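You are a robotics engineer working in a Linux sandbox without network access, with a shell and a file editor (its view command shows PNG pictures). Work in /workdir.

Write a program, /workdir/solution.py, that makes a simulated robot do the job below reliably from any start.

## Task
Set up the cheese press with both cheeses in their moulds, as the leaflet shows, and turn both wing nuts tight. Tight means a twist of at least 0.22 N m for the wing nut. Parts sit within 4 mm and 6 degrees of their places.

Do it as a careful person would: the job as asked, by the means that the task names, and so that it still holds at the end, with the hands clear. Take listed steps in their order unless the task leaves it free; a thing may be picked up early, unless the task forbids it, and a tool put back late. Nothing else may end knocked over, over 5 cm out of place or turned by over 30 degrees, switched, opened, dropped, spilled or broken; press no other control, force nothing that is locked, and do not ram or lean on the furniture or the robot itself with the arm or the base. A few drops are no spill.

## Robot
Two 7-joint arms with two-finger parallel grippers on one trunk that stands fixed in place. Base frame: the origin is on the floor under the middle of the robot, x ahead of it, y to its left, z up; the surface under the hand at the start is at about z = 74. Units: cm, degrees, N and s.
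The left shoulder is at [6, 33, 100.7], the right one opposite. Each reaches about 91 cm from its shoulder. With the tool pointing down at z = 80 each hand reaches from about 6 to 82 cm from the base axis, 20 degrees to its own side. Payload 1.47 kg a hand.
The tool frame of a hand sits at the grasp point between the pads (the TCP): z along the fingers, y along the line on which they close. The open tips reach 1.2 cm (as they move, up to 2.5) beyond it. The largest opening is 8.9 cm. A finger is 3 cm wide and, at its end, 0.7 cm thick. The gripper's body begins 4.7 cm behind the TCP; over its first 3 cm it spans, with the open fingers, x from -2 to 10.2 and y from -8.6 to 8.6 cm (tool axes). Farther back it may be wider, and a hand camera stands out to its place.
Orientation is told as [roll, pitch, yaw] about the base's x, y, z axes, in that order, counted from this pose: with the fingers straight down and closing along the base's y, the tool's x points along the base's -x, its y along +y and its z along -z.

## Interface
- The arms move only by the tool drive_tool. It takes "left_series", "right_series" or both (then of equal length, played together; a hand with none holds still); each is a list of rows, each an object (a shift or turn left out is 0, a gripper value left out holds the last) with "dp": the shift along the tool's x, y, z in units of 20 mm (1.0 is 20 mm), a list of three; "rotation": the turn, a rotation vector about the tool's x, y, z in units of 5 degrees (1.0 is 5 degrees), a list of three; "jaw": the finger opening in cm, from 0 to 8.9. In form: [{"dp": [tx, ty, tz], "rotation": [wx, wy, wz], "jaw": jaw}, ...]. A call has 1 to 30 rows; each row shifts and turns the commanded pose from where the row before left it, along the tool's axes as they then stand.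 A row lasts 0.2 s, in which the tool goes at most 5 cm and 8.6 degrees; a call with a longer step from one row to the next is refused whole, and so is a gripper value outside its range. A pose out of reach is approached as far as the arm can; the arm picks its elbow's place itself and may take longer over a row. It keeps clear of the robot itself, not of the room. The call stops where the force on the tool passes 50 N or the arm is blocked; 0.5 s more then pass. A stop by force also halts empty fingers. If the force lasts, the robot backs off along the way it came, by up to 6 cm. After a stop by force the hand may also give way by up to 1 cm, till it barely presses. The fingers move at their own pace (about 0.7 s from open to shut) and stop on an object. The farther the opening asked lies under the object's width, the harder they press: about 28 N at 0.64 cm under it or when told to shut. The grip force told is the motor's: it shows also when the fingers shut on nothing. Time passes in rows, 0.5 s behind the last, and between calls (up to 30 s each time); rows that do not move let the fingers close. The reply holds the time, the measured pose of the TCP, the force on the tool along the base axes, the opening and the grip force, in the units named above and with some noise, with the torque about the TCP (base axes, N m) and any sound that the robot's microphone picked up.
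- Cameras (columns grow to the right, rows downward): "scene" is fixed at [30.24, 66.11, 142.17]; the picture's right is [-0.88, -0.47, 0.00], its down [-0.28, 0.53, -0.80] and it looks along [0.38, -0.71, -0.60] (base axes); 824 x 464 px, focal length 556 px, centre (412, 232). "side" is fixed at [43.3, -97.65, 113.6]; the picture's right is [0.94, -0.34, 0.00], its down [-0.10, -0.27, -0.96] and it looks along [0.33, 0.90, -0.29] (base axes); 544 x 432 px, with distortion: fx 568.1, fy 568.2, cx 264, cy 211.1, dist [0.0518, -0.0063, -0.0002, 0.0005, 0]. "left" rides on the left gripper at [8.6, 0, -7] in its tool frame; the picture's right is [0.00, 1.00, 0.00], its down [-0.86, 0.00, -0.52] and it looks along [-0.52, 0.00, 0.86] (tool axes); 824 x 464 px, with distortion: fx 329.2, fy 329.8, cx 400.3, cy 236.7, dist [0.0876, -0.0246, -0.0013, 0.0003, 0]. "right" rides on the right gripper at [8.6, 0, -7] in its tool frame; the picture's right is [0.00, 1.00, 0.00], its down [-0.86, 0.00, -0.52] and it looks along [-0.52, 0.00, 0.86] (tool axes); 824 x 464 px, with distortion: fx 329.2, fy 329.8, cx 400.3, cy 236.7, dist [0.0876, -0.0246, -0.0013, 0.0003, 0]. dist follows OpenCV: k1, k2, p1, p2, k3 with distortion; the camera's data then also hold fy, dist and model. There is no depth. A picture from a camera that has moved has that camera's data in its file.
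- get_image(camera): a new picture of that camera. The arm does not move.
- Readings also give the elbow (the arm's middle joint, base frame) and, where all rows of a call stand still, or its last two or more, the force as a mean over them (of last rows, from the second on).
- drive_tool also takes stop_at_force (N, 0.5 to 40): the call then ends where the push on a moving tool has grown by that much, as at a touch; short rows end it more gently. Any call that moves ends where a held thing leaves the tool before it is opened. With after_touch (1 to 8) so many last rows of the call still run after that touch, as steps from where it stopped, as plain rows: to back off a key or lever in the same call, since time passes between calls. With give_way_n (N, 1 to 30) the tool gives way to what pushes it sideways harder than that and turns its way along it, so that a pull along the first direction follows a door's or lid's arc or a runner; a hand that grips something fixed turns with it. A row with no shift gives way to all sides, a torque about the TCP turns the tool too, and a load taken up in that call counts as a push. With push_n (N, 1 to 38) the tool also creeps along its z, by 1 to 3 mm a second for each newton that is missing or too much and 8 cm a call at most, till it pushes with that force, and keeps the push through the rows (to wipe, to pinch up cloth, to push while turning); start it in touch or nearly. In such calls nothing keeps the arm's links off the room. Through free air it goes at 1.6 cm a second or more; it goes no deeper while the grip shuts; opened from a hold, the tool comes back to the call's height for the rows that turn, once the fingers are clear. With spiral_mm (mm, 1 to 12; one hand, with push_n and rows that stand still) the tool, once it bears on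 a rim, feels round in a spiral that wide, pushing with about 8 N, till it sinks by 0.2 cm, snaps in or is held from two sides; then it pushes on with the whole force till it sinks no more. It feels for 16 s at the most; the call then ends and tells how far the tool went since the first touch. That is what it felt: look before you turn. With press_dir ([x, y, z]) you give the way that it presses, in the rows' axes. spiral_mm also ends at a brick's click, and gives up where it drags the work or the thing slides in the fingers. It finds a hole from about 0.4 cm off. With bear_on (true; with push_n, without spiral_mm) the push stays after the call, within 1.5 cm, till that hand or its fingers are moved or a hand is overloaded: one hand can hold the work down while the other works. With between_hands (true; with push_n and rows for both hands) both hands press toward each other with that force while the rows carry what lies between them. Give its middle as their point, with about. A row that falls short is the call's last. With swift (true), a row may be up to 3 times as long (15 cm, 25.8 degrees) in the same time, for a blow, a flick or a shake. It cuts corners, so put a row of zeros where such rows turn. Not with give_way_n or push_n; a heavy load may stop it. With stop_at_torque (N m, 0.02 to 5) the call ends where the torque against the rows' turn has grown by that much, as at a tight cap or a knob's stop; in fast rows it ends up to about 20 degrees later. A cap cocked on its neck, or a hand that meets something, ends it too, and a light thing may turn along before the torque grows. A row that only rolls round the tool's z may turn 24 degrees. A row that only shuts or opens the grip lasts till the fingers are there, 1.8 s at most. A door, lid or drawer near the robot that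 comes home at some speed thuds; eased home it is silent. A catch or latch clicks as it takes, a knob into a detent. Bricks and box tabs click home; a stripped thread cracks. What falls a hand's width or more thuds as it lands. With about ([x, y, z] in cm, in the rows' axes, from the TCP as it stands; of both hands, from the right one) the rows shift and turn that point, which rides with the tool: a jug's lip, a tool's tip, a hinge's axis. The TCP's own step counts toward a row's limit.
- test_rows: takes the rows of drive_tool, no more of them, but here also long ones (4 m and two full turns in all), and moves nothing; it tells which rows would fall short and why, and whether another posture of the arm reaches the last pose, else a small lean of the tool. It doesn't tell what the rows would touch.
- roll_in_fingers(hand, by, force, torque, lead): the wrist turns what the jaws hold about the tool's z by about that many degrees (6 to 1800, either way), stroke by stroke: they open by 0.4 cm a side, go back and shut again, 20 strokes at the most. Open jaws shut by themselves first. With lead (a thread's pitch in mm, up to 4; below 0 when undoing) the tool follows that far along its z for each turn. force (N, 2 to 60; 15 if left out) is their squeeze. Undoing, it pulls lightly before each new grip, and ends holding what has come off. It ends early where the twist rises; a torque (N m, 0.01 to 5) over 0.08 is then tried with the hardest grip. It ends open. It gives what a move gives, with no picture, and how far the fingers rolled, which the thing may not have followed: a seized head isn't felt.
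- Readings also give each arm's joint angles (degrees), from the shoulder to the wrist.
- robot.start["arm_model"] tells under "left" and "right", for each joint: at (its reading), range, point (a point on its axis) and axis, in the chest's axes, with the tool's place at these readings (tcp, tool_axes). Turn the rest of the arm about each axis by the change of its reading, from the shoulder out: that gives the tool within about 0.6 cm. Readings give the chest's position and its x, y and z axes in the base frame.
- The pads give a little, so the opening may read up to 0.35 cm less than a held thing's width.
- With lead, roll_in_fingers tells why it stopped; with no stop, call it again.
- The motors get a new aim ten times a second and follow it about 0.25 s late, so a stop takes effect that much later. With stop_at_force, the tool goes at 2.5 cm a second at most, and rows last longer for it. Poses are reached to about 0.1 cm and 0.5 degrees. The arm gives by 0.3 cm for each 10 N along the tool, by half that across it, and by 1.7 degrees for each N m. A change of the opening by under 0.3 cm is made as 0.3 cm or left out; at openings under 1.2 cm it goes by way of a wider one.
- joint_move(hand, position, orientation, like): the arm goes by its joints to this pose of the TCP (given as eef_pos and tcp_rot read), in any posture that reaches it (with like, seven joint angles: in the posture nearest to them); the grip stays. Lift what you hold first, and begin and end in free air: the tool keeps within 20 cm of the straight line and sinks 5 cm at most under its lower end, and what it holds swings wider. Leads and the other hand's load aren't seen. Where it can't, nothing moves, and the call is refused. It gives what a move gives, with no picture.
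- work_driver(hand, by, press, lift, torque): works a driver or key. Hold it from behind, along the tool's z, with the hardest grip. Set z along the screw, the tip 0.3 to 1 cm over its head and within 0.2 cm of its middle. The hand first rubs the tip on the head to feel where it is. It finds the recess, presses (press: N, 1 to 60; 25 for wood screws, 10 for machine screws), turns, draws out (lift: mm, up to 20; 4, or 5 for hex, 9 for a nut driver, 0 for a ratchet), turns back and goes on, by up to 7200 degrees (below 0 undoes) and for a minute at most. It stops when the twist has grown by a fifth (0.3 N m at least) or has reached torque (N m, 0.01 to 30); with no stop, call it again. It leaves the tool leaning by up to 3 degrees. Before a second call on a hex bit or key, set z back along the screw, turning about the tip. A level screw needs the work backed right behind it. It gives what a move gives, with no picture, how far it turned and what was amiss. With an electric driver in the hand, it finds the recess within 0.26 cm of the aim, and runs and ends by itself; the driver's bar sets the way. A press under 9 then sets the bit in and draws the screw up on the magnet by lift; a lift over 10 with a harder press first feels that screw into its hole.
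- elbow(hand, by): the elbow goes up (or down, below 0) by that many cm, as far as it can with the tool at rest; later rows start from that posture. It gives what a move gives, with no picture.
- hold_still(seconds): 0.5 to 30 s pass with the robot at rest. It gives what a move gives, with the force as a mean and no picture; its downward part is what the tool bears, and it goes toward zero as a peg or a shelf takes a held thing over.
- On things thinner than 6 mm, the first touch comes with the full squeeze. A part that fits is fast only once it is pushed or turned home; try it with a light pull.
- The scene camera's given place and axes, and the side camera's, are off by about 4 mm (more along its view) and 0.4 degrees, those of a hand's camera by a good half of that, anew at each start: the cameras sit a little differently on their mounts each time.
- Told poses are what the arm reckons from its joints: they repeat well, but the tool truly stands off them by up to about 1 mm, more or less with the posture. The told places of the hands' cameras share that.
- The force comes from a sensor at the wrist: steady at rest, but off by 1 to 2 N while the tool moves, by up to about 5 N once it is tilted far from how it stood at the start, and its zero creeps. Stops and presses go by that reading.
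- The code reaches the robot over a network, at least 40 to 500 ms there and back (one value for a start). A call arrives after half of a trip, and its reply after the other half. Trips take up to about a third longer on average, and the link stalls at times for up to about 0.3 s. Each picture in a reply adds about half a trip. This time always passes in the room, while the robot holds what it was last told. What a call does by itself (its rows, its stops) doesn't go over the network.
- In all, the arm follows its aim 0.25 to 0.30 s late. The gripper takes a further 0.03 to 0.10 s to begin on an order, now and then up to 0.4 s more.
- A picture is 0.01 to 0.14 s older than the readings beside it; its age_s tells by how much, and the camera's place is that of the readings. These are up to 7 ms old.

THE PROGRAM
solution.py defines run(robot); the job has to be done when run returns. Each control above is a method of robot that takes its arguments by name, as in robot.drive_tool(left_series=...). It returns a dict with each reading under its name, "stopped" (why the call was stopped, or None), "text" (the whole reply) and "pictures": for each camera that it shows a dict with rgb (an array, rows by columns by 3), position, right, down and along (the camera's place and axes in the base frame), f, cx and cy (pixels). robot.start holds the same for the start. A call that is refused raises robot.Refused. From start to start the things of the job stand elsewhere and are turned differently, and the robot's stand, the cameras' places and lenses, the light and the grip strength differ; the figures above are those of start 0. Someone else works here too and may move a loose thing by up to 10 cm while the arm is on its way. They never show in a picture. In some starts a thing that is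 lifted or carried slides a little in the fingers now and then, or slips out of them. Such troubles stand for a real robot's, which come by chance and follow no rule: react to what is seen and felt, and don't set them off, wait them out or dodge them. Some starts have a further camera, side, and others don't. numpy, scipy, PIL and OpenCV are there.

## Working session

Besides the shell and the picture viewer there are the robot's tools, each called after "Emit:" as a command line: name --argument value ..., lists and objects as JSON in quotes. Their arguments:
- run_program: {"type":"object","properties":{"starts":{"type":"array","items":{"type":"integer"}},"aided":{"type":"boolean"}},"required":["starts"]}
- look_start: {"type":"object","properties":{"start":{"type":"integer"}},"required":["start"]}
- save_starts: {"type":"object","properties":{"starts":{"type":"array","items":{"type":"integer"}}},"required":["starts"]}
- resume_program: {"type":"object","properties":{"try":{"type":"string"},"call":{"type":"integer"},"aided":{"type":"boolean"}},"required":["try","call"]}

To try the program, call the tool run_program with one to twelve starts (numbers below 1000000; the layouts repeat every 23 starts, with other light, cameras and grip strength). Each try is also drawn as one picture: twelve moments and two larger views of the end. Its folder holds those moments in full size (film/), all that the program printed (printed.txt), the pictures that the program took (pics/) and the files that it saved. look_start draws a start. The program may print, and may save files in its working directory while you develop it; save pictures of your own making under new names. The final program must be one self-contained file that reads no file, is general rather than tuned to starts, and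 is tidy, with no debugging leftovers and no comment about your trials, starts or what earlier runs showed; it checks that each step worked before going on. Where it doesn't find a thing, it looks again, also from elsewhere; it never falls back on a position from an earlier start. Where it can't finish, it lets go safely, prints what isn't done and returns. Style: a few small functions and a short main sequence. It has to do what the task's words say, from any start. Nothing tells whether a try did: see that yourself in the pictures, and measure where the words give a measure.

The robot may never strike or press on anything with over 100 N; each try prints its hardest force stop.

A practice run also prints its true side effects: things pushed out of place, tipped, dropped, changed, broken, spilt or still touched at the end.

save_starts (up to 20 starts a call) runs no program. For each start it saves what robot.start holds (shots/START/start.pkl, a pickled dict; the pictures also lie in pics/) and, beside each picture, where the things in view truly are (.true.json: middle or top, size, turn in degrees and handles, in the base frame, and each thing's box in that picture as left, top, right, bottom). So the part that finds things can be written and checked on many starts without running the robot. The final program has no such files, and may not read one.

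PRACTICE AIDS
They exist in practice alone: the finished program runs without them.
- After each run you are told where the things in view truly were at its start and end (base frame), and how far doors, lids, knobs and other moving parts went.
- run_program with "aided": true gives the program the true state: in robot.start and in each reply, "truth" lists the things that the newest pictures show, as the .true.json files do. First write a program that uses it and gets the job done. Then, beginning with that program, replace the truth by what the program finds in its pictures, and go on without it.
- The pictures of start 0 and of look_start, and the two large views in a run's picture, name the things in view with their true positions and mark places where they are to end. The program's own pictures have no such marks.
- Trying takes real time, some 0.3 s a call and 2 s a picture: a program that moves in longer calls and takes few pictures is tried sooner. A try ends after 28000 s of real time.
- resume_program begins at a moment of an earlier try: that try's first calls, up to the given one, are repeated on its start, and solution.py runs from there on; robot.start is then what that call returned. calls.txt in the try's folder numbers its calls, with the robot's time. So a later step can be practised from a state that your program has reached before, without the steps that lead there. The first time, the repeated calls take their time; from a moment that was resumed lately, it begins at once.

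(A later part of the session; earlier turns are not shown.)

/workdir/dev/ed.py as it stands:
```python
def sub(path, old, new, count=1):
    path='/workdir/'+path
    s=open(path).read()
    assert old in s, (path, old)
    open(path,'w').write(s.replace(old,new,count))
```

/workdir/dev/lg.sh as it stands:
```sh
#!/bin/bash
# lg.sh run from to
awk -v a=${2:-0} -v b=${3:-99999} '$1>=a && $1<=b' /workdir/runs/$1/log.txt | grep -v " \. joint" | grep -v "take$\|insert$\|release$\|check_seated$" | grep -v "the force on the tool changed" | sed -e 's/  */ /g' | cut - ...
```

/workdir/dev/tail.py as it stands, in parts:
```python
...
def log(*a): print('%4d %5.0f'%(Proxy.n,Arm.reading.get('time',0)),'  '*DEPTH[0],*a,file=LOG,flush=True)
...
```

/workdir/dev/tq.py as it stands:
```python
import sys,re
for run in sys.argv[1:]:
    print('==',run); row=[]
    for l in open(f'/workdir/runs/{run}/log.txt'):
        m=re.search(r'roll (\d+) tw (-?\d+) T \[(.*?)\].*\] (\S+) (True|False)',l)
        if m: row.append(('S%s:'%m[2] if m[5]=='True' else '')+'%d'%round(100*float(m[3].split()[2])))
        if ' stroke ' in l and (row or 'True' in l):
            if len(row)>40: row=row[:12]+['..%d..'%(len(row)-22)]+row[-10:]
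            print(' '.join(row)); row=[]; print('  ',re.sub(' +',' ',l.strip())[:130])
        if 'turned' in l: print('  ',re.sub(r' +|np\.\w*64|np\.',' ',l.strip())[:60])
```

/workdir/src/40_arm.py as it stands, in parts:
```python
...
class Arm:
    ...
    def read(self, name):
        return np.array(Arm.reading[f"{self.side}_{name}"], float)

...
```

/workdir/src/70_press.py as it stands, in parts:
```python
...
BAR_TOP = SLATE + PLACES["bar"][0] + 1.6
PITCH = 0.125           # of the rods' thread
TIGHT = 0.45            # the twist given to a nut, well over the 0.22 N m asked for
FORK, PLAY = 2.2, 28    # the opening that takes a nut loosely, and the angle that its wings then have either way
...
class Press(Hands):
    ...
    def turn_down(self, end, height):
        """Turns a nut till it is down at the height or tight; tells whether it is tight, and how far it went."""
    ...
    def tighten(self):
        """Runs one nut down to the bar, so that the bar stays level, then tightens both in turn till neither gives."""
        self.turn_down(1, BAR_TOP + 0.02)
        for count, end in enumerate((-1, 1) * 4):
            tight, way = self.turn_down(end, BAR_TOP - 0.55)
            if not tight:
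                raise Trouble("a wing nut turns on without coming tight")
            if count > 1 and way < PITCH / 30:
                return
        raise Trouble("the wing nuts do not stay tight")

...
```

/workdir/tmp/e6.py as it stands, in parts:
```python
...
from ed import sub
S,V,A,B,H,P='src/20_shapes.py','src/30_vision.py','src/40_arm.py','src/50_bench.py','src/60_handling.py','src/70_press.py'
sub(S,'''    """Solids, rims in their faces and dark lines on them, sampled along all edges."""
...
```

Emit:
run_program --starts '[6,16,20,21,22,23,24,35,37,41]' --aided true

```text
start 6: the program ran to its end; ended at 1431 s after 709 calls; force stops 0; side effects: none; picture: runs/024_start6/film.png
truly, at the start (base frame, cm): press bed middle [69.0, 5.5, 82.4], turned -90.0 degrees; drain board middle [50.7, -2.8, 76.8], turned 167.0 degrees; cheese mould middle [74.5, 26.5, 77.7], turned -90.0 degrees; small round cheese middle [64.0, 26.5, 76.7], turned -90.0 degrees; follower middle [74.5, -14.5, 77.3], turned -90.0 degrees; cheese mould middle [83.9, 33.8, 77.4], turned -36.0 degrees; small round cheese middle [73.2, 39.3, 76.7], turned 158.0 degrees; follower middle [63.2, -15.6, 77.3], turned 126.0 degrees; press bar middle [69.5, -26.7, 75.7], turned -8.0 degrees; wing nut middle [52.1, 15.9, 75.8], turned -59.0 degrees; wing nut middle [49.1, -14.6, 75.8], turned -24.0 degrees; cheese press parts board middle [65.5, 5.5, 74.4], turned -90.0 degrees
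truly, at the end (base frame, cm): press bed middle [69.0, 5.5, 82.4], turned -90.0 degrees; drain board middle [68.9, 5.4, 79.5], turned 90.0 degrees; cheese mould middle [68.9, 10.2, 81.4], turned -78.0 degrees; small round cheese middle [68.7, 0.5, 80.4], turned -127.0 degrees; follower middle [68.9, 0.5, 84.6], turned -102.0 degrees; cheese mould middle [68.9, 0.6, 81.4], turned -100.0 degrees; small round cheese middle [69.0, 10.2, 80.4], turned 123.0 degrees; follower middle [68.9, 10.2, 84.6], turned 139.0 degrees; press bar middle [68.9, 5.5, 87.8], turned 90.0 degrees; wing nut middle [69.0, 17.1, 89.8], turned -105.0 degrees; wing nut middle [69.0, -6.1, 89.8], turned 111.0 degrees; coffee bean beaker middle [44.0, -70.0, 92.0], turned 90.0 degrees; sponge middle [58.5, -60.5, 89.6]
55 trouble take the cheese is not where it was
55 search cheese
88 trouble take the cheese lies otherwise than it seemed
121 heard: thud
121 trouble insert the mould slipped out of the fingers
121 search mould
132 trouble take the mould lies otherwise than it seemed
154 trouble check_seated the mould does not sit in its place
154 search mould
284 trouble take the bar slipped out of the fingers
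284 search bar
382 trouble take the fingers did not close on the wing nut as they should
382 search wing nut
435 heard: thud
435 trouble set_down the wing nut slipped out of the fingers
435 search wing nut
calls 709 sim 1431.5 real 2011

start 16: the program ran to its end; ended at 1011 s after 488 calls; force stops 0; side effects: none; picture: runs/024_start16/film.png
truly, at the start (base frame, cm): press bed middle [69.0, -4.5, 82.4], turned -90.0 degrees; drain board middle [52.9, 1.4, 76.8], turned -64.0 degrees; cheese mould middle [72.5, 17.1, 77.7], turned 85.0 degrees; small round cheese middle [64.0, 16.5, 76.7], turned -90.0 degrees; follower middle [76.1, -24.7, 77.3], turned 3.0 degrees; cheese mould middle [64.4, 30.2, 77.7], turned 26.0 degrees; small round cheese middle [76.7, 33.6, 76.7], turned -80.0 degrees; follower middle [63.4, -23.5, 77.3], turned 43.0 degrees; press bar middle [71.6, -37.8, 75.7], turned 12.0 degrees; wing nut middle [50.9, 19.5, 75.8], turned 114.0 degrees; wing nut middle [45.3, -22.5, 74.9], turned 159.0 degrees; cheese press parts board middle [65.5, -4.5, 74.4], turned -90.0 degrees
truly, at the end (base frame, cm): press bed middle [69.0, -4.5, 82.4], turned -90.0 degrees; drain board middle [69.0, -4.5, 79.5], turned -90.0 degrees; cheese mould middle [69.0, 0.2, 81.4], turned 113.0 degrees; small round cheese middle [69.1, -9.3, 80.4], turned -103.0 degrees; follower middle [69.1, -9.4, 84.6], turned 2.0 degrees; cheese mould middle [69.1, -9.4, 81.4], turned -24.0 degrees; small round cheese middle [69.0, 0.1, 80.4], turned -81.0 degrees; follower middle [69.1, 0.1, 84.6], turned 58.0 degrees; press bar middle [68.9, -4.5, 87.8], turned 90.0 degrees; wing nut middle [69.0, 7.1, 89.8], turned 70.0 degrees; wing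 nut middle [69.0, -16.1, 89.8], turned 153.0 degrees; sponge middle [58.5, -70.5, 89.6]; coffee bean beaker middle [44.0, -80.0, 92.0], turned 90.0 degrees
184 trouble take the bar is not where it was
184 search bar
calls 488 sim 1011.2 real 1500

start 20: the program ran to its end; ended at 1191 s after 542 calls; force stops 0; side effects: none; picture: runs/024_start20/film.png
truly, at the start (base frame, cm): press bed middle [64.2, 11.4, 82.4], turned -93.0 degrees; drain board middle [50.5, 10.5, 76.8], turned -90.0 degrees; cheese mould middle [73.6, 30.7, 77.7], turned -1.0 degrees; small round cheese middle [59.0, 31.5, 76.7], turned -90.0 degrees; follower middle [69.4, -7.2, 77.3], turned -15.0 degrees; cheese mould middle [74.6, 41.9, 77.7], turned -25.0 degrees; small round cheese middle [58.0, 43.5, 76.7], turned 11.0 degrees; follower middle [60.0, -9.5, 77.3], turned -90.0 degrees; press bar middle [63.6, -27.3, 75.7], turned 13.0 degrees; wing nut middle [53.9, -3.1, 75.8], turned 105.0 degrees; wing nut middle [45.1, -10.6, 75.8], turned 5.0 degrees; cheese press parts board middle [60.5, 10.5, 74.4], turned -90.0 degrees
truly, at the end (base frame, cm): press bed middle [64.2, 11.4, 82.4], turned -93.0 degrees; drain board middle [64.3, 11.4, 79.5], turned -92.0 degrees; cheese mould middle [64.1, 6.6, 81.4], turned -66.0 degrees; small round cheese middle [64.5, 16.2, 80.4], turned -61.0 degrees; follower middle [64.1, 6.7, 84.6], turned -48.0 degrees; cheese mould middle [64.5, 16.2, 81.4], turned 32.0 degrees; small round cheese middle [64.1, 6.5, 80.4], turned -31.0 degrees; follower middle [64.5, 16.2, 84.6], turned -75.0 degrees; press bar middle [64.1, 11.4, 87.8], turned 87.0 degrees; wing nut middle [64.7, 23.0, 89.8], turned 85.0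 degrees; wing nut middle [63.7, -0.2, 89.8], turned 151.0 degrees; coffee bean beaker middle [39.0, -65.0, 92.0], turned 90.0 degrees; sponge middle [53.5, -55.5, 89.6]
122 trouble take the fingers did not close on the mould as they should
122 search mould
204 heard: thud
204 trouble insert the bar slipped out of the fingers
204 search bar
calls 542 sim 1190.9 real 1727

start 21: the program ran to its end; ended at 1073 s after 473 calls; force stops 0; side effects: none; picture: runs/024_start21/film.png
truly, at the start (base frame, cm): press bed middle [62.1, -4.6, 82.4], turned 79.0 degrees; drain board middle [40.9, -13.7, 76.6], turned -2.0 degrees; cheese mould middle [71.0, 17.1, 77.7], turned -151.0 degrees; small round cheese middle [59.0, 16.5, 76.7], turned -90.0 degrees; follower middle [68.0, -24.1, 77.3], turned -69.0 degrees; cheese mould middle [72.6, 27.8, 77.7], turned 48.0 degrees; small round cheese middle [61.4, 32.5, 76.7], turned 13.0 degrees; follower middle [60.0, -24.5, 77.3], turned -90.0 degrees; press bar middle [65.5, -35.4, 75.7], turned -17.0 degrees; wing nut middle [39.6, 12.5, 74.9], turned -86.0 degrees; wing nut middle [47.0, -29.3, 75.8], turned 9.0 degrees; cheese press parts board middle [60.5, -4.5, 74.4], turned -90.0 degrees; sponge middle [53.5, -70.5, 89.6]
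truly, at the end (base frame, cm): press bed middle [62.1, -4.6, 82.4], turned 79.0 degrees; drain board middle [62.1, -4.5, 79.5], turned -101.0 degrees; cheese mould middle [63.1, 0.1, 81.4], turned -89.0 degrees; small round cheese middle [63.1, 0.2, 80.4], turned -53.0 degrees; follower middle [61.3, -9.3, 84.6], turned -105.0 degrees; cheese mould middle [61.3, -9.3, 81.4], turned -37.0 degrees; small round cheese middle [61.3, -9.3, 80.4], turned -25.0 degrees; follower middle [63.1, 0.1, 84.6], turned -71.0 degrees; press bar middle [62.0, -4.6, 87.8], turned 79.0 degrees; wing nut middle [64.3, 6.8, 89.7], turned 71.0 degrees; wing nut middle [59.9, -16.0, 89.9], turned 48.0 degrees; sponge middle [53.5, -70.5, 89.6]; coffee bean beaker middle [39.0, -80.0, 92.0], turned 90.0 degrees
calls 473 sim 1072.7 real 1597

start 22: the program ran to its end; ended at 1148 s after 502 calls; force stops 0; side effects: none; picture: runs/024_start22/film.png
truly, at the start (base frame, cm): press bed middle [64.0, -4.5, 82.4], turned -90.0 degrees; drain board middle [47.6, -9.6, 76.8], turned -1.0 degrees; cheese mould middle [69.5, 16.5, 77.7], turned -90.0 degrees; small round cheese middle [57.9, 13.9, 76.7], turned 61.0 degrees; follower middle [69.5, -24.5, 77.3], turned -90.0 degrees; cheese mould middle [67.9, 29.8, 77.7], turned 72.0 degrees; small round cheese middle [57.8, 31.3, 76.7], turned -45.0 degrees; follower middle [58.9, -24.1, 77.3], turned -87.0 degrees; press bar middle [63.7, -42.7, 75.7], turned 108.0 degrees; wing nut middle [48.3, 10.0, 75.8], turned 92.0 degrees; wing nut middle [41.0, -19.9, 74.9], turned 67.0 degrees; cheese press parts board middle [60.5, -4.5, 74.4], turned -90.0 degrees
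truly, at the end (base frame, cm): press bed middle [64.0, -4.5, 82.4], turned -90.0 degrees; drain board middle [64.0, -4.5, 79.5], turned -90.0 degrees; cheese mould middle [64.0, 0.4, 81.4], turned -18.0 degrees; small round cheese middle [64.1, 0.4, 80.4], turned 121.0 degrees; follower middle [64.1, -9.2, 84.6], turned -106.0 degrees; cheese mould middle [64.0, -9.3, 81.4], turned 15.0 degrees; small round cheese middle [64.1, -9.2, 80.4], turned -78.0 degrees; follower middle [64.0, 0.4, 84.6], turned -45.0 degrees; press bar middle [64.0, -4.5, 87.8], turned -90.0 degrees; wing nut middle [64.0, 7.1, 89.8], turned 71.0 degrees; wing nut middle [64.0, -16.1, 89.8], turned -44.0 degrees; sponge middle [53.5, -70.5, 89.6]; coffee bean beaker middle [39.0, -80.0, 92.0], turned 90.0 degrees
55 trouble take the cheese lies otherwise than it seemed
calls 502 sim 1147.8 real 1684

start 23: the program ran to its end; ended at 1050 s after 492 calls; force stops 0; side effects: none; picture: runs/024_start23/film.png
truly, at the start (base frame, cm): press bed middle [67.9, -11.1, 82.4], turned 87.0 degrees; drain board middle [50.1, -3.7, 76.8], turned -9.0 degrees; cheese mould middle [73.0, 11.3, 77.7], turned 93.0 degrees; small round cheese middle [64.0, 11.5, 76.7], turned -90.0 degrees; follower middle [74.5, -29.5, 77.3], turned -90.0 degrees; cheese mould middle [81.7, 26.1, 77.7], turned -3.0 degrees; small round cheese middle [63.1, 28.0, 76.7], turned -120.0 degrees; follower middle [63.8, -30.8, 77.3], turned -68.0 degrees; press bar middle [77.5, -41.0, 75.7], turned -17.0 degrees; wing nut middle [46.5, 6.9, 74.9], turned -31.0 degrees; wing nut middle [53.2, -24.6, 75.8], turned 83.0 degrees; cheese press parts board middle [65.5, -9.5, 74.4], turned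 -90.0 degrees
truly, at the end (base frame, cm): press bed middle [67.9, -11.1, 82.4], turned 87.0 degrees; drain board middle [68.0, -11.1, 79.5], turned -93.0 degrees; cheese mould middle [67.8, -15.9, 81.4], turned 39.0 degrees; small round cheese middle [68.3, -6.2, 80.4], turned -48.0 degrees; follower middle [67.8, -16.0, 84.6], turned -122.0 degrees; cheese mould middle [68.3, -6.3, 81.4], turned 12.0 degrees; small round cheese middle [67.7, -15.9, 80.4], turned -153.0 degrees; follower middle [68.3, -6.3, 84.6], turned -41.0 degrees; press bar middle [67.8, -11.1, 87.8], turned 87.0 degrees; wing nut middle [68.5, 0.5, 89.7], turned 63.0 degrees; wing nut middle [67.3, -22.6, 90.0], turned 116.0 degrees; sponge middle [58.5, -75.5, 89.6]
calls 492 sim 1050.4 real 1608

start 24: the program ran to its end; ended at 1156 s after 514 calls; force stops 0; side effects: none; picture: runs/024_start24/film.png
truly, at the start (base frame, cm): press bed middle [64.0, 0.5, 82.4], turned -90.0 degrees; drain board middle [44.7, -0.9, 76.8], turned 111.0 degrees; cheese mould middle [67.7, 22.2, 77.7], turned 50.0 degrees; small round cheese middle [59.0, 21.5, 76.7], turned -90.0 degrees; follower middle [72.5, -18.5, 77.3], turned 73.0 degrees; cheese mould middle [71.6, 36.5, 77.7], turned 169.0 degrees; small round cheese middle [59.0, 38.2, 76.7], turned -76.0 degrees; follower middle [60.0, -19.5, 77.3], turned -90.0 degrees; press bar middle [66.0, -34.9, 75.7], turned 154.0 degrees; wing nut middle [51.0, 33.5, 75.8], turned -142.0 degrees; wing nut middle [42.3, -16.1, 75.0], turned -72.0 degrees; cheese press parts board middle [60.5, 0.5, 74.4], turned -90.0 degrees
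truly, at the end (base frame, cm): press bed middle [64.0, 0.5, 82.4], turned -90.0 degrees; drain board middle [64.0, 0.6, 79.5], turned 90.0 degrees; cheese mould middle [64.1, -4.2, 81.4], turned -27.0 degrees; small round cheese middle [64.1, -4.3, 80.4], turned -39.0 degrees; follower middle [64.2, -4.2, 84.6], turned 55.0 degrees; cheese mould middle [64.1, 5.4, 81.4], turned -128.0 degrees; small round cheese middle [64.1, 5.4, 80.4], turned -48.0 degrees; follower middle [64.1, 5.4, 84.6], turned -76.0 degrees; press bar middle [63.9, 0.6, 87.8], turned -90.0 degrees; wing nut middle [64.0, 12.1, 89.8], turned 75.0 degrees; wing nut middle [64.0, -11.1, 89.8], turned -149.0 degrees; sponge middle [53.5, -65.5, 89.6]; coffee bean beaker middle [39.0, -75.0, 92.0], turned 90.0 degrees
55 trouble take the cheese is not where it was
55 search cheese
calls 514 sim 1156.1 real 1696

start 35: the program ran to its end; ended at 1065 s after 527 calls; force stops 0; side effects: none; picture: runs/024_start35/film.png
truly, at the start (base frame, cm): press bed middle [64.0, -4.5, 82.4], turned -90.0 degrees; drain board middle [47.1, 5.7, 76.8], turned -174.0 degrees; cheese mould middle [68.4, 14.1, 77.7], turned 1.0 degrees; small round cheese middle [59.0, 16.5, 76.7], turned -90.0 degrees; follower middle [71.3, -25.5, 77.3], turned -70.0 degrees; cheese mould middle [67.5, 34.0, 77.7], turned 137.0 degrees; small round cheese middle [78.3, 26.6, 76.5], turned 168.0 degrees; follower middle [57.6, -22.8, 77.3], turned 71.0 degrees; press bar middle [60.5, -34.5, 75.7], turned 0.0 degrees; wing nut middle [42.5, 19.8, 74.9], turned 12.0 degrees; wing nut middle [40.7, -21.7, 74.9], turned -14.0 degrees; cheese press parts board middle [60.5, -4.5, 74.4], turned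 -90.0 degrees
truly, at the end (base frame, cm): press bed middle [64.0, -4.5, 82.4], turned -90.0 degrees; drain board middle [64.1, -4.5, 79.5], turned -90.0 degrees; cheese mould middle [64.0, 0.3, 81.4], turned 134.0 degrees; small round cheese middle [64.1, -9.3, 80.4], turned -46.0 degrees; follower middle [64.2, -9.3, 84.6], turned -86.0 degrees; cheese mould middle [64.1, -9.3, 81.4], turned 42.0 degrees; small round cheese middle [63.9, 0.2, 80.4], turned -169.0 degrees; follower middle [64.0, 0.3, 84.6], turned 68.0 degrees; press bar middle [64.0, -4.5, 87.8], turned 90.0 degrees; wing nut middle [64.0, 7.1, 89.8], turned -114.0 degrees; wing nut middle [64.0, -16.1, 89.8], turned 138.0 degrees; sponge middle [53.5, -70.5, 89.6]; coffee bean beaker middle [39.0, -80.0, 92.0], turned 90.0 degrees
36 trouble take the drain board slipped out of the fingers
36 search drain board
316 trouble take the wing nut slipped out of the fingers
316 search wing nut
calls 527 sim 1064.7 real 1621

start 37: the program ran to its end; ended at 1039 s after 484 calls; force stops 0; side effects: none; picture: runs/024_start37/film.png
truly, at the start (base frame, cm): press bed middle [67.1, -3.4, 82.4], turned -103.0 degrees; drain board middle [43.8, -13.2, 76.8], turned 166.0 degrees; cheese mould middle [69.5, 16.5, 77.7], turned -90.0 degrees; small round cheese middle [59.0, 16.5, 76.7], turned -90.0 degrees; follower middle [69.5, -24.5, 77.3], turned -90.0 degrees; cheese mould middle [77.0, 30.2, 77.7], turned -142.0 degrees; small round cheese middle [61.4, 28.6, 76.7], turned -177.0 degrees; follower middle [58.3, -22.5, 77.3], turned 94.0 degrees; press bar middle [59.3, -42.6, 75.7], turned 103.0 degrees; wing nut middle [51.9, 2.8, 75.8], turned 148.0 degrees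; wing nut middle [48.5, -2.8, 75.8], turned -179.0 degrees; cheese press parts board middle [60.5, -4.5, 74.4], turned -90.0 degrees
truly, at the end (base frame, cm): press bed middle [67.1, -3.4, 82.4], turned -103.0 degrees; drain board middle [67.1, -3.4, 79.5], turned 77.0 degrees; cheese mould middle [66.0, -8.0, 81.4], turned -150.0 degrees; small round cheese middle [66.2, -8.0, 80.4], turned -59.0 degrees; follower middle [66.1, -8.1, 84.6], turned -117.0 degrees; cheese mould middle [68.3, 1.3, 81.4], turned -93.0 degrees; small round cheese middle [68.4, 1.3, 80.4], turned -159.0 degrees; follower middle [68.3, 1.4, 84.6], turned 93.0 degrees; press bar middle [67.1, -3.5, 87.8], turned -103.0 degrees; wing nut middle [69.7, 7.9, 89.8], turned 70.0 degrees; wing nut middle [64.5, -14.7, 89.8], turned -78.0 degrees; sponge middle [53.5, -70.5, 89.6]; coffee bean beaker middle [39.0, -80.0, 92.0], turned 90.0 degrees
163 trouble take the follower is not where it was
163 search follower
calls 484 sim 1038.8 real 1572

start 41: the program ran to its end; ended at 1106 s after 497 calls; force stops 0; side effects: none; picture: runs/024_start41/film.png
truly, at the start (base frame, cm): press bed middle [64.0, 5.5, 82.4], turned -90.0 degrees; drain board middle [45.7, 2.1, 76.8], turned -151.0 degrees; cheese mould middle [68.3, 23.9, 77.7], turned 95.0 degrees; small round cheese middle [59.0, 26.5, 76.7], turned -90.0 degrees; follower middle [68.2, -14.1, 77.3], turned 159.0 degrees; cheese mould middle [70.5, 42.9, 77.7], turned 45.0 degrees; small round cheese middle [68.1, 31.7, 76.7], turned 5.0 degrees; follower middle [59.8, -16.4, 77.3], turned -178.0 degrees; press bar middle [59.1, -28.7, 75.7], turned 180.0 degrees; wing nut middle [52.7, 43.6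, 75.8], turned -80.0 degrees; wing nut middle [46.0, -18.9, 75.8], turned -114.0 degrees; cheese press parts board middle [60.5, 5.5, 74.4], turned -90.0 degrees; sponge middle [53.5, -60.5, 89.6]
truly, at the end (base frame, cm): press bed middle [64.0, 5.5, 82.4], turned -90.0 degrees; drain board middle [63.9, 5.6, 79.5], turned -90.0 degrees; cheese mould middle [64.0, 10.4, 81.4], turned -136.0 degrees; small round cheese middle [64.0, 0.8, 80.4], turned -49.0 degrees; follower middle [64.1, 0.8, 84.6], turned 146.0 degrees; cheese mould middle [64.0, 0.8, 81.4], turned -42.0 degrees; small round cheese middle [63.9, 10.4, 80.4], turned 47.0 degrees; follower middle [64.0, 10.3, 84.6], turned -161.0 degrees; press bar middle [63.9, 5.4, 87.8], turned -90.0 degrees; wing nut middle [63.9, 17.1, 89.8], turned 79.0 degrees; wing nut middle [64.0, -6.1, 89.8], turned -38.0 degrees; sponge middle [53.5, -60.5, 89.6]; coffee bean beaker middle [39.0, -70.0, 92.0], turned 90.0 degrees
calls 497 sim 1105.9 real 1644
```

```bash
cd /workdir; cat > dev/nuts.sh <<'EOF'
#!/bin/bash
for r in "$@"; do echo -n "$r: "; grep " turned " runs/$r/log.txt | sed -E 's/.*np.(True|False)_?, np.float64\((-?[0-9.e-]+)\).*/\1 \2/; s/.*\((True|False), np.float64\((-?[0-9.e-]+)\).*/\1 \2/' | awk '{printf "%s%d ", substr($1,1,1), $2/0.125*360}'; grep " stroke " runs/$r/log.txt | tail -2 | sed -E 's/.*stroke (.) z ([0-9.]+).*/\1\2/' | tr '\n' ' '; grep " stroke " runs/$r/log.txt | tail -1 | sed -E 's/.*\[\(([0-9.]+), [-0-9.]+\), \(([0-9.]+).*/\1 \2/'; done
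EOF
cd runs; R=$(ls -d 024_*); cd ..; bash dev/nuts.sh $R; grep " stroke " runs/024_start23/log.txt | sed 's/  */ /g' | cut -c1-90; python3 dev/tq.py 024_start23 | tail -12
```

```text
024_start16: F2224 T1990 T5 T4 l89.78 r89.86 89.8 89.8
024_start20: F2226 T1993 T5 T13 T4 r89.85 l89.77 89.8 89.8
024_start21: F2215 T1717 T3 T13 T4 r89.95 l89.78 89.7 89.9
024_start22: F2246 T2003 T2 T3 l89.77 r89.85 89.8 89.8
024_start23: F2227 T1654 T5 T8 l89.77 r89.97 89.7 90.0
024_start24: F2236 T1979 T3 T4 l89.77 r89.86 89.8 89.8
024_start35: F2226 T2000 T6 T4 l89.77 r89.85 89.8 89.8
024_start37: F2206 T2031 T5 T4 l89.78 r89.84 89.8 89.8
024_start41: F2218 T1990 T3 T15 T3 r89.85 l89.78 89.8 89.8
024_start6: F2203 T2033 T3 T4 l89.78 r89.84 89.8 89.8
 325 685 stroke l z 90.53 yaw 65 False [(90.4, 62.0), (90.5, -27.0), ([67.9, -11.2, 87.8],
 329 693 stroke l z 90.46 yaw -115 False [(90.4, -118.0), (90.5, -27.0), ([67.9, -11.2, 87
 333 701 stroke l z 90.40 yaw 65 False [(90.3, 62.0), (90.5, -27.0), ([67.9, -11.2, 87.8],
 337 709 stroke l z 90.34 yaw -115 False [(90.3, -116.0), (90.5, -27.0), ([67.9, -11.2, 87
 341 717 stroke l z 90.28 yaw 65 False [(90.2, 63.0), (90.5, -27.0), ([67.9, -11.2, 87.8],
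 345 726 stroke l z 90.21 yaw -115 False [(90.1, -115.0), (90.5, -27.0), ([67.9, -11.2, 87
 349 735 stroke l z 90.15 yaw 65 False [(90.1, 62.0), (90.5, -27.0), ([67.9, -11.2, 87.8],
 353 743 stroke l z 90.09 yaw -115 False [(90.0, -116.0), (90.5, -27.0), ([67.9, -11.2, 87
 357 751 stroke l z 90.03 yaw 65 False [(89.9, 64.0), (90.5, -27.0), ([67.9, -11.2, 87.8],
 361 760 stroke l z 89.96 yaw -115 False [(89.9, -118.0), (90.5, -27.0), ([67.9, -11.2, 87
 366 778 stroke l z 89.90 yaw 66 False [(89.8, 65.0), (90.5, -27.0), ([67.9, -11.2, 87.8],
 371 796 stroke l z 89.84 yaw -114 False [(89.8, -115.0), (90.5, -27.0), ([67.9, -11.2, 87
 376 814 stroke l z 89.78 yaw 65 False [(89.7, 63.0), (90.5, -27.0), ([67.8, -11.1, 87.9],
 388 835 stroke r z 90.53 yaw -78 False [(89.7, 63.0), (90.5, -75.0), ([67.8, -11.1, 87.9]
 392 844 stroke r z 90.47 yaw 103 False [(89.7, 63.0), (90.5, 103.0), ([67.8, -11.1, 87.9]
 396 852 stroke r z 90.41 yaw -78 False [(89.7, 63.0), (90.4, -79.0), ([67.8, -11.1, 87.9]
 400 860 stroke r z 90.34 yaw 102 False [(89.7, 63.0), (90.3, 104.0), ([67.8, -11.1, 87.9]
 404 868 stroke r z 90.28 yaw -78 False [(89.7, 63.0), (90.3, -77.0), ([67.8, -11.1, 87.9]
 408 876 stroke r z 90.22 yaw 103 False [(89.7, 63.0), (90.2, 102.0), ([67.8, -11.1, 87.9]
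 412 885 stroke r z 90.16 yaw -78 False [(89.7, 63.0), (90.1, -78.0), ([67.8, -11.1, 87.9]
 417 900 stroke r z 90.09 yaw 103 False [(89.7, 63.0), (90.1, 106.0), ([67.8, -11.1, 87.9]
 425 930 stroke r z 90.03 yaw -77 False [(89.7, 63.0), (90.0, -72.0), ([67.8, -11.1, 87.9]
 463 998 stroke r z 89.98 yaw 119 True [(89.7, 63.0), (90.0, 121.0), ([67.8, -11.1, 87.8],
 476 1022 stroke l z 89.77 yaw 58 True [(89.7, 63.0), (90.0, 121.0), ([67.8, -11.1, 87.8],
 489 1045 stroke r z 89.97 yaw 113 True [(89.7, 63.0), (90.0, 116.0), ([67.8, -11.1, 87.8]
   417 900 stroke r z 90.09 yaw 103 False [(89.7, 63.0), (90.1, 106.0), ([67.8, -11.1, 87.9], 1)]
S32:-1 14 17 21 20
   425 930 stroke r z 90.03 yaw -77 False [(89.7, 63.0), (90.0, -72.0), ([67.8, -11.1, 87.9], 1)]
S59:0 26 S-7:7 9 13 15 S-22:10 13 17 16 S-34:31 -1 2 6 S-58:9 6 9 15 S-67:40 S-69:5 11 15 S-75:-1 0 3 7 S-85:-1 5 9 11 S-93:-1 4 9 13 S-99:59
   463 998 stroke r z 89.98 yaw 119 True [(89.7, 63.0), (90.0, 121.0), ([67.8, -11.1, 87.8], 1)]
   464 1000 turned ( True_,  (0.574425322408473))
S60:12 S57:64
   476 1022 stroke l z 89.77 yaw 58 True [(89.7, 63.0), (90.0, 121.0), ([67.8, -11.1, 87.8], 1)]
   477 1024 turned ( True_,  (0.0020671549952879786))
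S79:10 S75:58
   489 1045 stroke r z 89.97 yaw 113 True [(89.7, 63.0), (90.0, 116.0), ([67.8, -11.1, 87.8], 1)]
   490 1047 turned ( True_,  (0.002901113995719129))
```

```bash
cd /workdir; cat > tmp/e7.py <<'EOF'
exec(open('/workdir/dev/ed.py').read())
sub('src/70_press.py','self.turn_down(1, BAR_TOP + 0.02)','self.turn_down(1, BAR_TOP + 0.09)')
sub('src/70_press.py','TIGHT = 0.45 ','TIGHT = 0.5  ')
EOF
python3 tmp/e7.py; bash dev/lg.sh 024_start6 108 182; echo; bash dev/lg.sh 024_start6 370 392;  echo; bash dev/lg.sh 024_start20 112 140; echo;  bash dev/lg.sh 024_start22 48 62
```

```text
 109 242 refit cheese [69.14 10.18 78.6 ] y-27.8 t0.0 s0.88 err [-0.06 -0.12 0. ] yaw 0.0 tilt 0
 109 242 refit drain board [69.06 5.38 77.6 ] y89.9 t0.0 s0.83 err [-0.04 -0.12 0. ] yaw -0.1 tilt 0
 109 242 == mould -1
 109 242 plan ('left', array([74.56, 26.36, 74.9 ]), (25, 345, 195))
 115 255 refit mould [74.49 26.47 74.9 ] y-5.5 t0.0 s0.91 err [-0.01 -0.03 0. ] yaw 0.0 tilt 0
 121 265 heard: thud
 121 266 TROUBLE in insert the mould slipped out of the fingers
 121 266 recover
 121 266 search mould
 127 274 refit mould [72.62 15.3 94.82] y-27.1 t1.9 s0.22 err [ -0.6 -11.95 19.82] yaw 0.0 tilt 90
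 127 274 candidate mould [74.31 29.75 77.8 ] y-20.3 t90.0 s0.73 err [ 0.04 -0.08 0. ] yaw 0.0 tilt 90
 127 274 == mould -1
 127 274 plan ('left', array([83.17, 33.56, 75.13]), (38, 330, 195))
 132 287 refit mould [82.99 33.2 75.03] y-0.8 t18.2 s0.90 err [-0.09 -0.28 0.29] yaw 0.0 tilt 15
 132 287 TROUBLE in take the mould lies otherwise than it seemed
 132 287 recover
 132 287 == mould -1
 132 287 plan ('left', array([82.99, 33.2 , 75.03]), (38, 345, 195))
 138 300 refit mould [83.03 33.19 75.03] y0.5 t18.2 s0.82 err [-0.07 -0.27 0.29] yaw 0.0 tilt 15
 147 318 refit mould [67.89 4.6 84.29] y-59.5 t9.2 s0.78 err [-0.05 0.26 0.15] yaw 0.0 tilt 3
 147 318 refit drain board [69.08 5.51 77.6 ] y90.0 t0.0 s0.77 err [-0.02 0.01 0. ] yaw 0.0 tilt 0
 147 318 refit cheese [69.18 0.7 78.6 ] y-26.9 t0.0 s0.76 err [-0.02 0.1 0. ] yaw 0.0 tilt 0
 150 323 feel left 4.43 mould [69.15 0.78 82.53] y-59.3 t0.2 s0.78 err [-0.06 0.28 0.13] yaw 0.0 tilt 6
 151 323 . drive l {'push_n': 8, 'spiral_mm': 4} [68.63, 1.97, 83.22] gap 5.72 26.4 F [0.5, 0.4, -0.4] T [-0.06, -0.04, -0.01] stopped in row 3 (left hand): it sank and b
 154 344 refit mould [68.75 1.09 78.6 ] y-58.6 t0.0 s0.61 err [-0.15 0.49 0. ] yaw 0.0 tilt 0
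 154 344 refit drain board [68.95 5.5 77.6 ] y90.1 t0.0 s0.80 err [0.05 0.1 0. ] yaw 0.1 tilt 0
 154 344 TROUBLE in check_seated the mould does not sit in its place
 154 344 recover
 154 344 search mould
 161 353 refit mould [68.88 0.5 78.6 ] y-57.2 t0.0 s0.73 err [-0.02 -0.1 -0. ] yaw 0.0 tilt 0
 161 353 candidate mould [68.96 0.56 78.1 ] y7.0 t0.0 s0.66 err [ 0.06 -0.04 -0.5 ] yaw 0.0 tilt 0
 161 353 == mould -1
 161 353 plan ('left', array([68.88, 0.5 , 78.6 ]), (25, 345, 195))
 166 370 refit mould [68.85 0.61 78.6 ] y-57.7 t0.0 s0.92 err [-0.05 0.01 0. ] yaw 0.0 tilt 0
 175 386 refit mould [67.77 4.41 84.19] y-60.3 t0.0 s0.76 err [-0.13 0.01 -0.01] yaw 0.0 tilt 0
 175 386 refit drain board [68.93 5.39 77.6 ] y90.0 t0.0 s0.67 err [ 0.03 -0.01 0. ] yaw -0.0 tilt 0
 175 386 refit cheese [68.55 0.48 78.6 ] y-27.4 t0.0 s0.55 err [-0.05 -0.12 0. ] yaw 0.0 tilt 0
 179 398 feel left 0.54 mould [68.79 0.57 78.64] y-60.2 t0.1 s0.76 err [-0.01 -0.03 -0.06] yaw 0.0 tilt 0
 182 401 refit mould [68.82 0.56 78.6 ] y-60.4 t0.0 s0.90 err [-0.08 -0.04 0. ] yaw 0.0 tilt 0
 182 401 refit drain board [68.93 5.39 77.6 ] y89.9 t0.0 s0.82 err [ 0.03 -0.01 0. ] yaw -0.1 tilt 0
 182 401 == mould 1
 182 401 plan None
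 182 401 inspect

 375 773 refit wing nut [53.31 16.38 75.84] y-59.1 t91.7 s0.90 err [0.08 0.18 0. ] yaw -0.1 tilt 90
 378 778 feel left 0.53 None
 382 784 TROUBLE in take the fingers did not close on the wing nut as they should
 382 784 recover
 382 784 search wing nut
 389 794 refit wing nut [53.31 16.38 75.84] y-59.1 t91.7 s0.00 err [-5.52 -1.52 0.1 ] yaw 9.9 tilt 120
 389 794 candidate wing nut [56.88 16.83 76.47] y110.7 t125.0 s0.54 err [ 0. -0.12 0.09] yaw -0.3 tilt 120
 389 794 == wing nut 1
 389 794 plan None
 389 794 inspect

 117 272 refit mould [74.6 41.9 74.9] y-3.8 t0.0 s0.93 err [-0. -0. 0.] yaw 0.0 tilt 0
 122 282 TROUBLE in take the fingers did not close on the mould as they should
 122 282 recover
 122 282 search mould
 129 294 refit mould [75.22 41.48 74.56] y-2.5 t10.1 s0.19 err [ 6.23 -4.84 -0.39] yaw 0.0 tilt 0
 129 294 candidate mould [68.5 46.47 74.9 ] y0.5 t0.0 s0.87 err [-0. 0.07 0. ] yaw 0.0 tilt 0
 129 294 == mould 1
 129 294 plan ('left', array([68.5 , 46.47, 74.9 ]), (25, 0, 330))
 134 306 refit mould [68.5 46.46 74.9 ] y1.5 t0.0 s0.92 err [-0. 0.06 0. ] yaw 0.0 tilt 0

 48 135 refit drain board [64.08 -4.48 77.6 ] y-90.3 t0.0 s0.85 err [0.08 0.02 0. ] yaw -0.3 tilt 0
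 48 135 refit bed [64.08 -4.47 74.9 ] y90.0 t0.0 s0.62 err [0.08 0.03 0.05] yaw 0.0 tilt 0
 48 135 == cheese -1
 48 135 plan ('left', array([57.82, 31.32, 74.9 ]), (25, 330, 270))
 55 156 refit cheese [57.74 31.29 74.9 ] y2.2 t0.0 s0.89 err [-0.06 -0.01 0. ] yaw 0.0 tilt 0
 55 156 TROUBLE in take the cheese lies otherwise than it seemed
 55 156 recover
 55 156 == cheese -1
 55 156 plan ('left', array([57.74, 31.29, 74.9 ]), (25, 30, 270))
 61 173 refit cheese [57.79 31.25 74.9 ] y2.8 t0.0 s0.89 err [-0.01 -0.05 0. ] yaw 0.0 tilt 0
```

```bash
cd /workdir; for f in runs/0{19,20,21,24}_*/log.txt; do grep -A4 "slipped" $f | grep "slipped\|refit" | sed 's/  */ /g' | awk -v r=$(echo $f | cut -d/ -f2) '/slipped/{s=$1" "$5" "$7" "$8" "$9" "$10} /refit/{print r, s, "|", $0}' | sed -E 's/\| [0-9]+ [0-9]+ refit [a-z ]*/| /; s/ y-?[0-9.]+ t[0-9.]+//; s/ yaw [-0-9.]+//' ; done
```

```text
019_start5 102 insert mould slipped out of |  108 290 refit mould [73.3 20.05 94.91] s0.20 err [ 0.51 -0.65 20.01] tilt 0
019_start5 285 set_down wing nut slipped out |  291 743 refit wing nut [58.49 34.27 96.96] s0.04 err [ 5.03 -9.07 21.63] tilt 137
020_start11 192 insert bar slipped out of |  198 573 refit bar [ 66.58 -31.42 95.69] s0.17 err [-0.59 1.79 20.78] tilt 0
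020_start11 242 set_down wing nut slipped out |  249 717 refit wing nut [ 56.7 -28.41 78.36] s0.25 err [1.05 0.64 3.36] tilt 0
020_start11 289 take wing nut slipped out |  297 842 refit wing nut [46.23 9.4 79.45] s0.25 err [ 1.1 -0.01 3.92] tilt 137
020_start11 360 set_down wing nut slipped out |  366 1031 refit wing nut [37.83 6.12 97.44] s0.13 err [ 2.63 10.71 22.53] tilt 90
020_start15 267 feel wing nut slipped out |  274 694 refit wing nut [ 56.89 -29.64 75.31] s0.00 err [ 4.56 9.56 -21.49] tilt 28
020_start3 127 insert mould slipped out of |  133 371 refit mould [74.97 16.09 94.53] s0.14 err [ 5.62 -2.32 19.47] tilt 90
020_start3 237 take follower slipped out of |  244 629 refit follower [ 69.66 -30.27 74.91] s0.73 err [-0.09 0.09 0.01] tilt 0
020_start3 254 insert follower slipped out of |  261 665 refit follower [ 69.23 -29.9 88.22] s0.06 err [ -4.06 -10.8 13.82] tilt 110
020_start4 125 insert mould slipped out of |  131 337 refit mould [69.82 4.85 94.35] s0.29 err [-2.27 -3.63 19.45] tilt 0
020_start4 185 insert follower slipped out of |  191 495 refit follower [ 69.98 -29.47 94.28] s0.14 err [-0.82 0.33 19.38] tilt 0
020_start4 223 insert bar slipped out of |  229 574 refit bar [ 60.58 -44.51 95.7 ] s0.12 err [ 0.49 0.61 20.8 ] tilt 0
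020_start4 240 insert bar slipped out of |  246 610 refit bar [ 62.14 -38.85 96.12] s0.04 err [ 1.24 1.25 21.22] tilt 0
021_start18 235 set_down cheese slipped out of |  241 668 refit cheese [67.95 32. 96.22] s0.20 err [ 0.05 0.59 21.32] tilt 0
021_start18 449 insert wing nut slipped out |  456 1174 refit wing nut [ 52.1 -14.94 87.66] s0.12 err [-0.2 0.06 12.76] tilt 0
021_start18 524 set_down wing nut slipped out |  531 1321 refit wing nut [56.66 42.49 91.71] s0.09 err [ 1.49 0.52 15.56] tilt 0
021_start19 264 set_down wing nut slipped out |  270 649 refit wing nut [44.41 -1.9 98.08] s0.11 err [-2.29 0.84 23.14] tilt 90
021_start19 306 set_down wing nut slipped out |  313 744 refit wing nut [39.04 -6.76 97.14] s0.05 err [-0.19 -6.63 22.34] tilt 0
021_start19 323 insert wing nut slipped out |  329 778 refit wing nut [39.88 -2.19 96.66] s0.05 err [-4.52 3.52 23.06] tilt 120
021_start19 390 set_down wing nut slipped out |  397 932 refit wing nut [51.48 -7.13 87.02] s0.02 err [10.82 -2.66 13.22] tilt 90
021_start19 431 set_down wing nut slipped out |  438 1020 refit wing nut [40.67 -6.09 89.11] s0.07 err [ 0.57 3.2 14.17] tilt 90
021_start19 459 set_down wing nut slipped out |  467 1083 refit wing nut [51.75 -6.48 88.3 ] s0.00 err [ 6.82 -4.87 14.5 ] tilt 90
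021_start3 37 take drain board slipped out |  44 112 refit drain board [45.51 -4.13 78.33] s0.28 err [ 0.01 -0.43 3.43] tilt 0
021_start4 262 set_down wing nut slipped out |  269 554 refit wing nut [ 58.7 -33.62 91.88] s0.10 err [ 0.26 -0.56 16.05] tilt 90
021_start5 37 insert drain board slipped out |  44 131 refit drain board [47.42 19.13 86.75] s0.19 err [-0.47 -0.36 11.94] tilt 5
021_start5 262 insert wing nut slipped out |  269 699 refit wing nut [ 57.42 -23.08 92.71] s0.12 err [-0.07 0.13 17.81] tilt 0
021_start6 154 set_down cheese slipped out of |  161 344 refit cheese [61.54 37.23 78.01] s0.38 err [ 0.12 -0.04 3.11] tilt 0
021_start6 293 set_down cheese slipped out of |  299 625 refit cheese [61.15 37.16 95.16] s0.07 err [ 0.34 0.06 20.26] tilt 0
021_start6 341 set_down cheese slipped out of |  347 723 refit cheese [61.53 37.64 95.75] s0.12 err [-0.07 0.44 20.85] tilt 0
021_start6 524 set_down cheese slipped out of |  530 1102 refit cheese [61.79 37.27 92.79] s0.08 err [ 0.19 0.07 17.89] tilt 0
021_start6 661 set_down cheese slipped out of |  668 1387 refit cheese [61.02 37.09 75.08] s0.76 err [0.17 0.05 0.18] tilt 0
021_start6 1006 set_down cheese slipped out of | [62.01 37.67 87.29] s0.15 err [ 0.21 -0.04 12.39] tilt 0
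024_start20 204 insert bar slipped out of |  210 464 refit bar [ 63.63 -28.16 96.32] s0.09 err [ 0.13 -0.86 21.42] tilt 0
024_start35 36 take drain board slipped out |  43 109 refit drain board [46.99 6.12 78.2 ] s0.29 err [-0.01 0.52 3.3 ] tilt 0
024_start35 316 take wing nut slipped out |  323 664 refit wing nut [39. 19.67 78.97] s0.27 err [-0.45 -0.57 3.74] tilt 0
024_start6 121 insert mould slipped out of |  127 274 refit mould [72.62 15.3 94.82] s0.22 err [ -0.6 -11.95 19.82] tilt 90
024_start6 284 take bar slipped out of |  291 609 refit bar [ 69.39 -26.93 75.19] s0.66 err [ 0.01 -0.09 0.29] tilt 0
024_start6 435 set_down wing nut slipped out |  441 890 refit wing nut [49.44 15.65 94.13] s0.03 err [12.53 7.62 19.8 ] tilt 120
```

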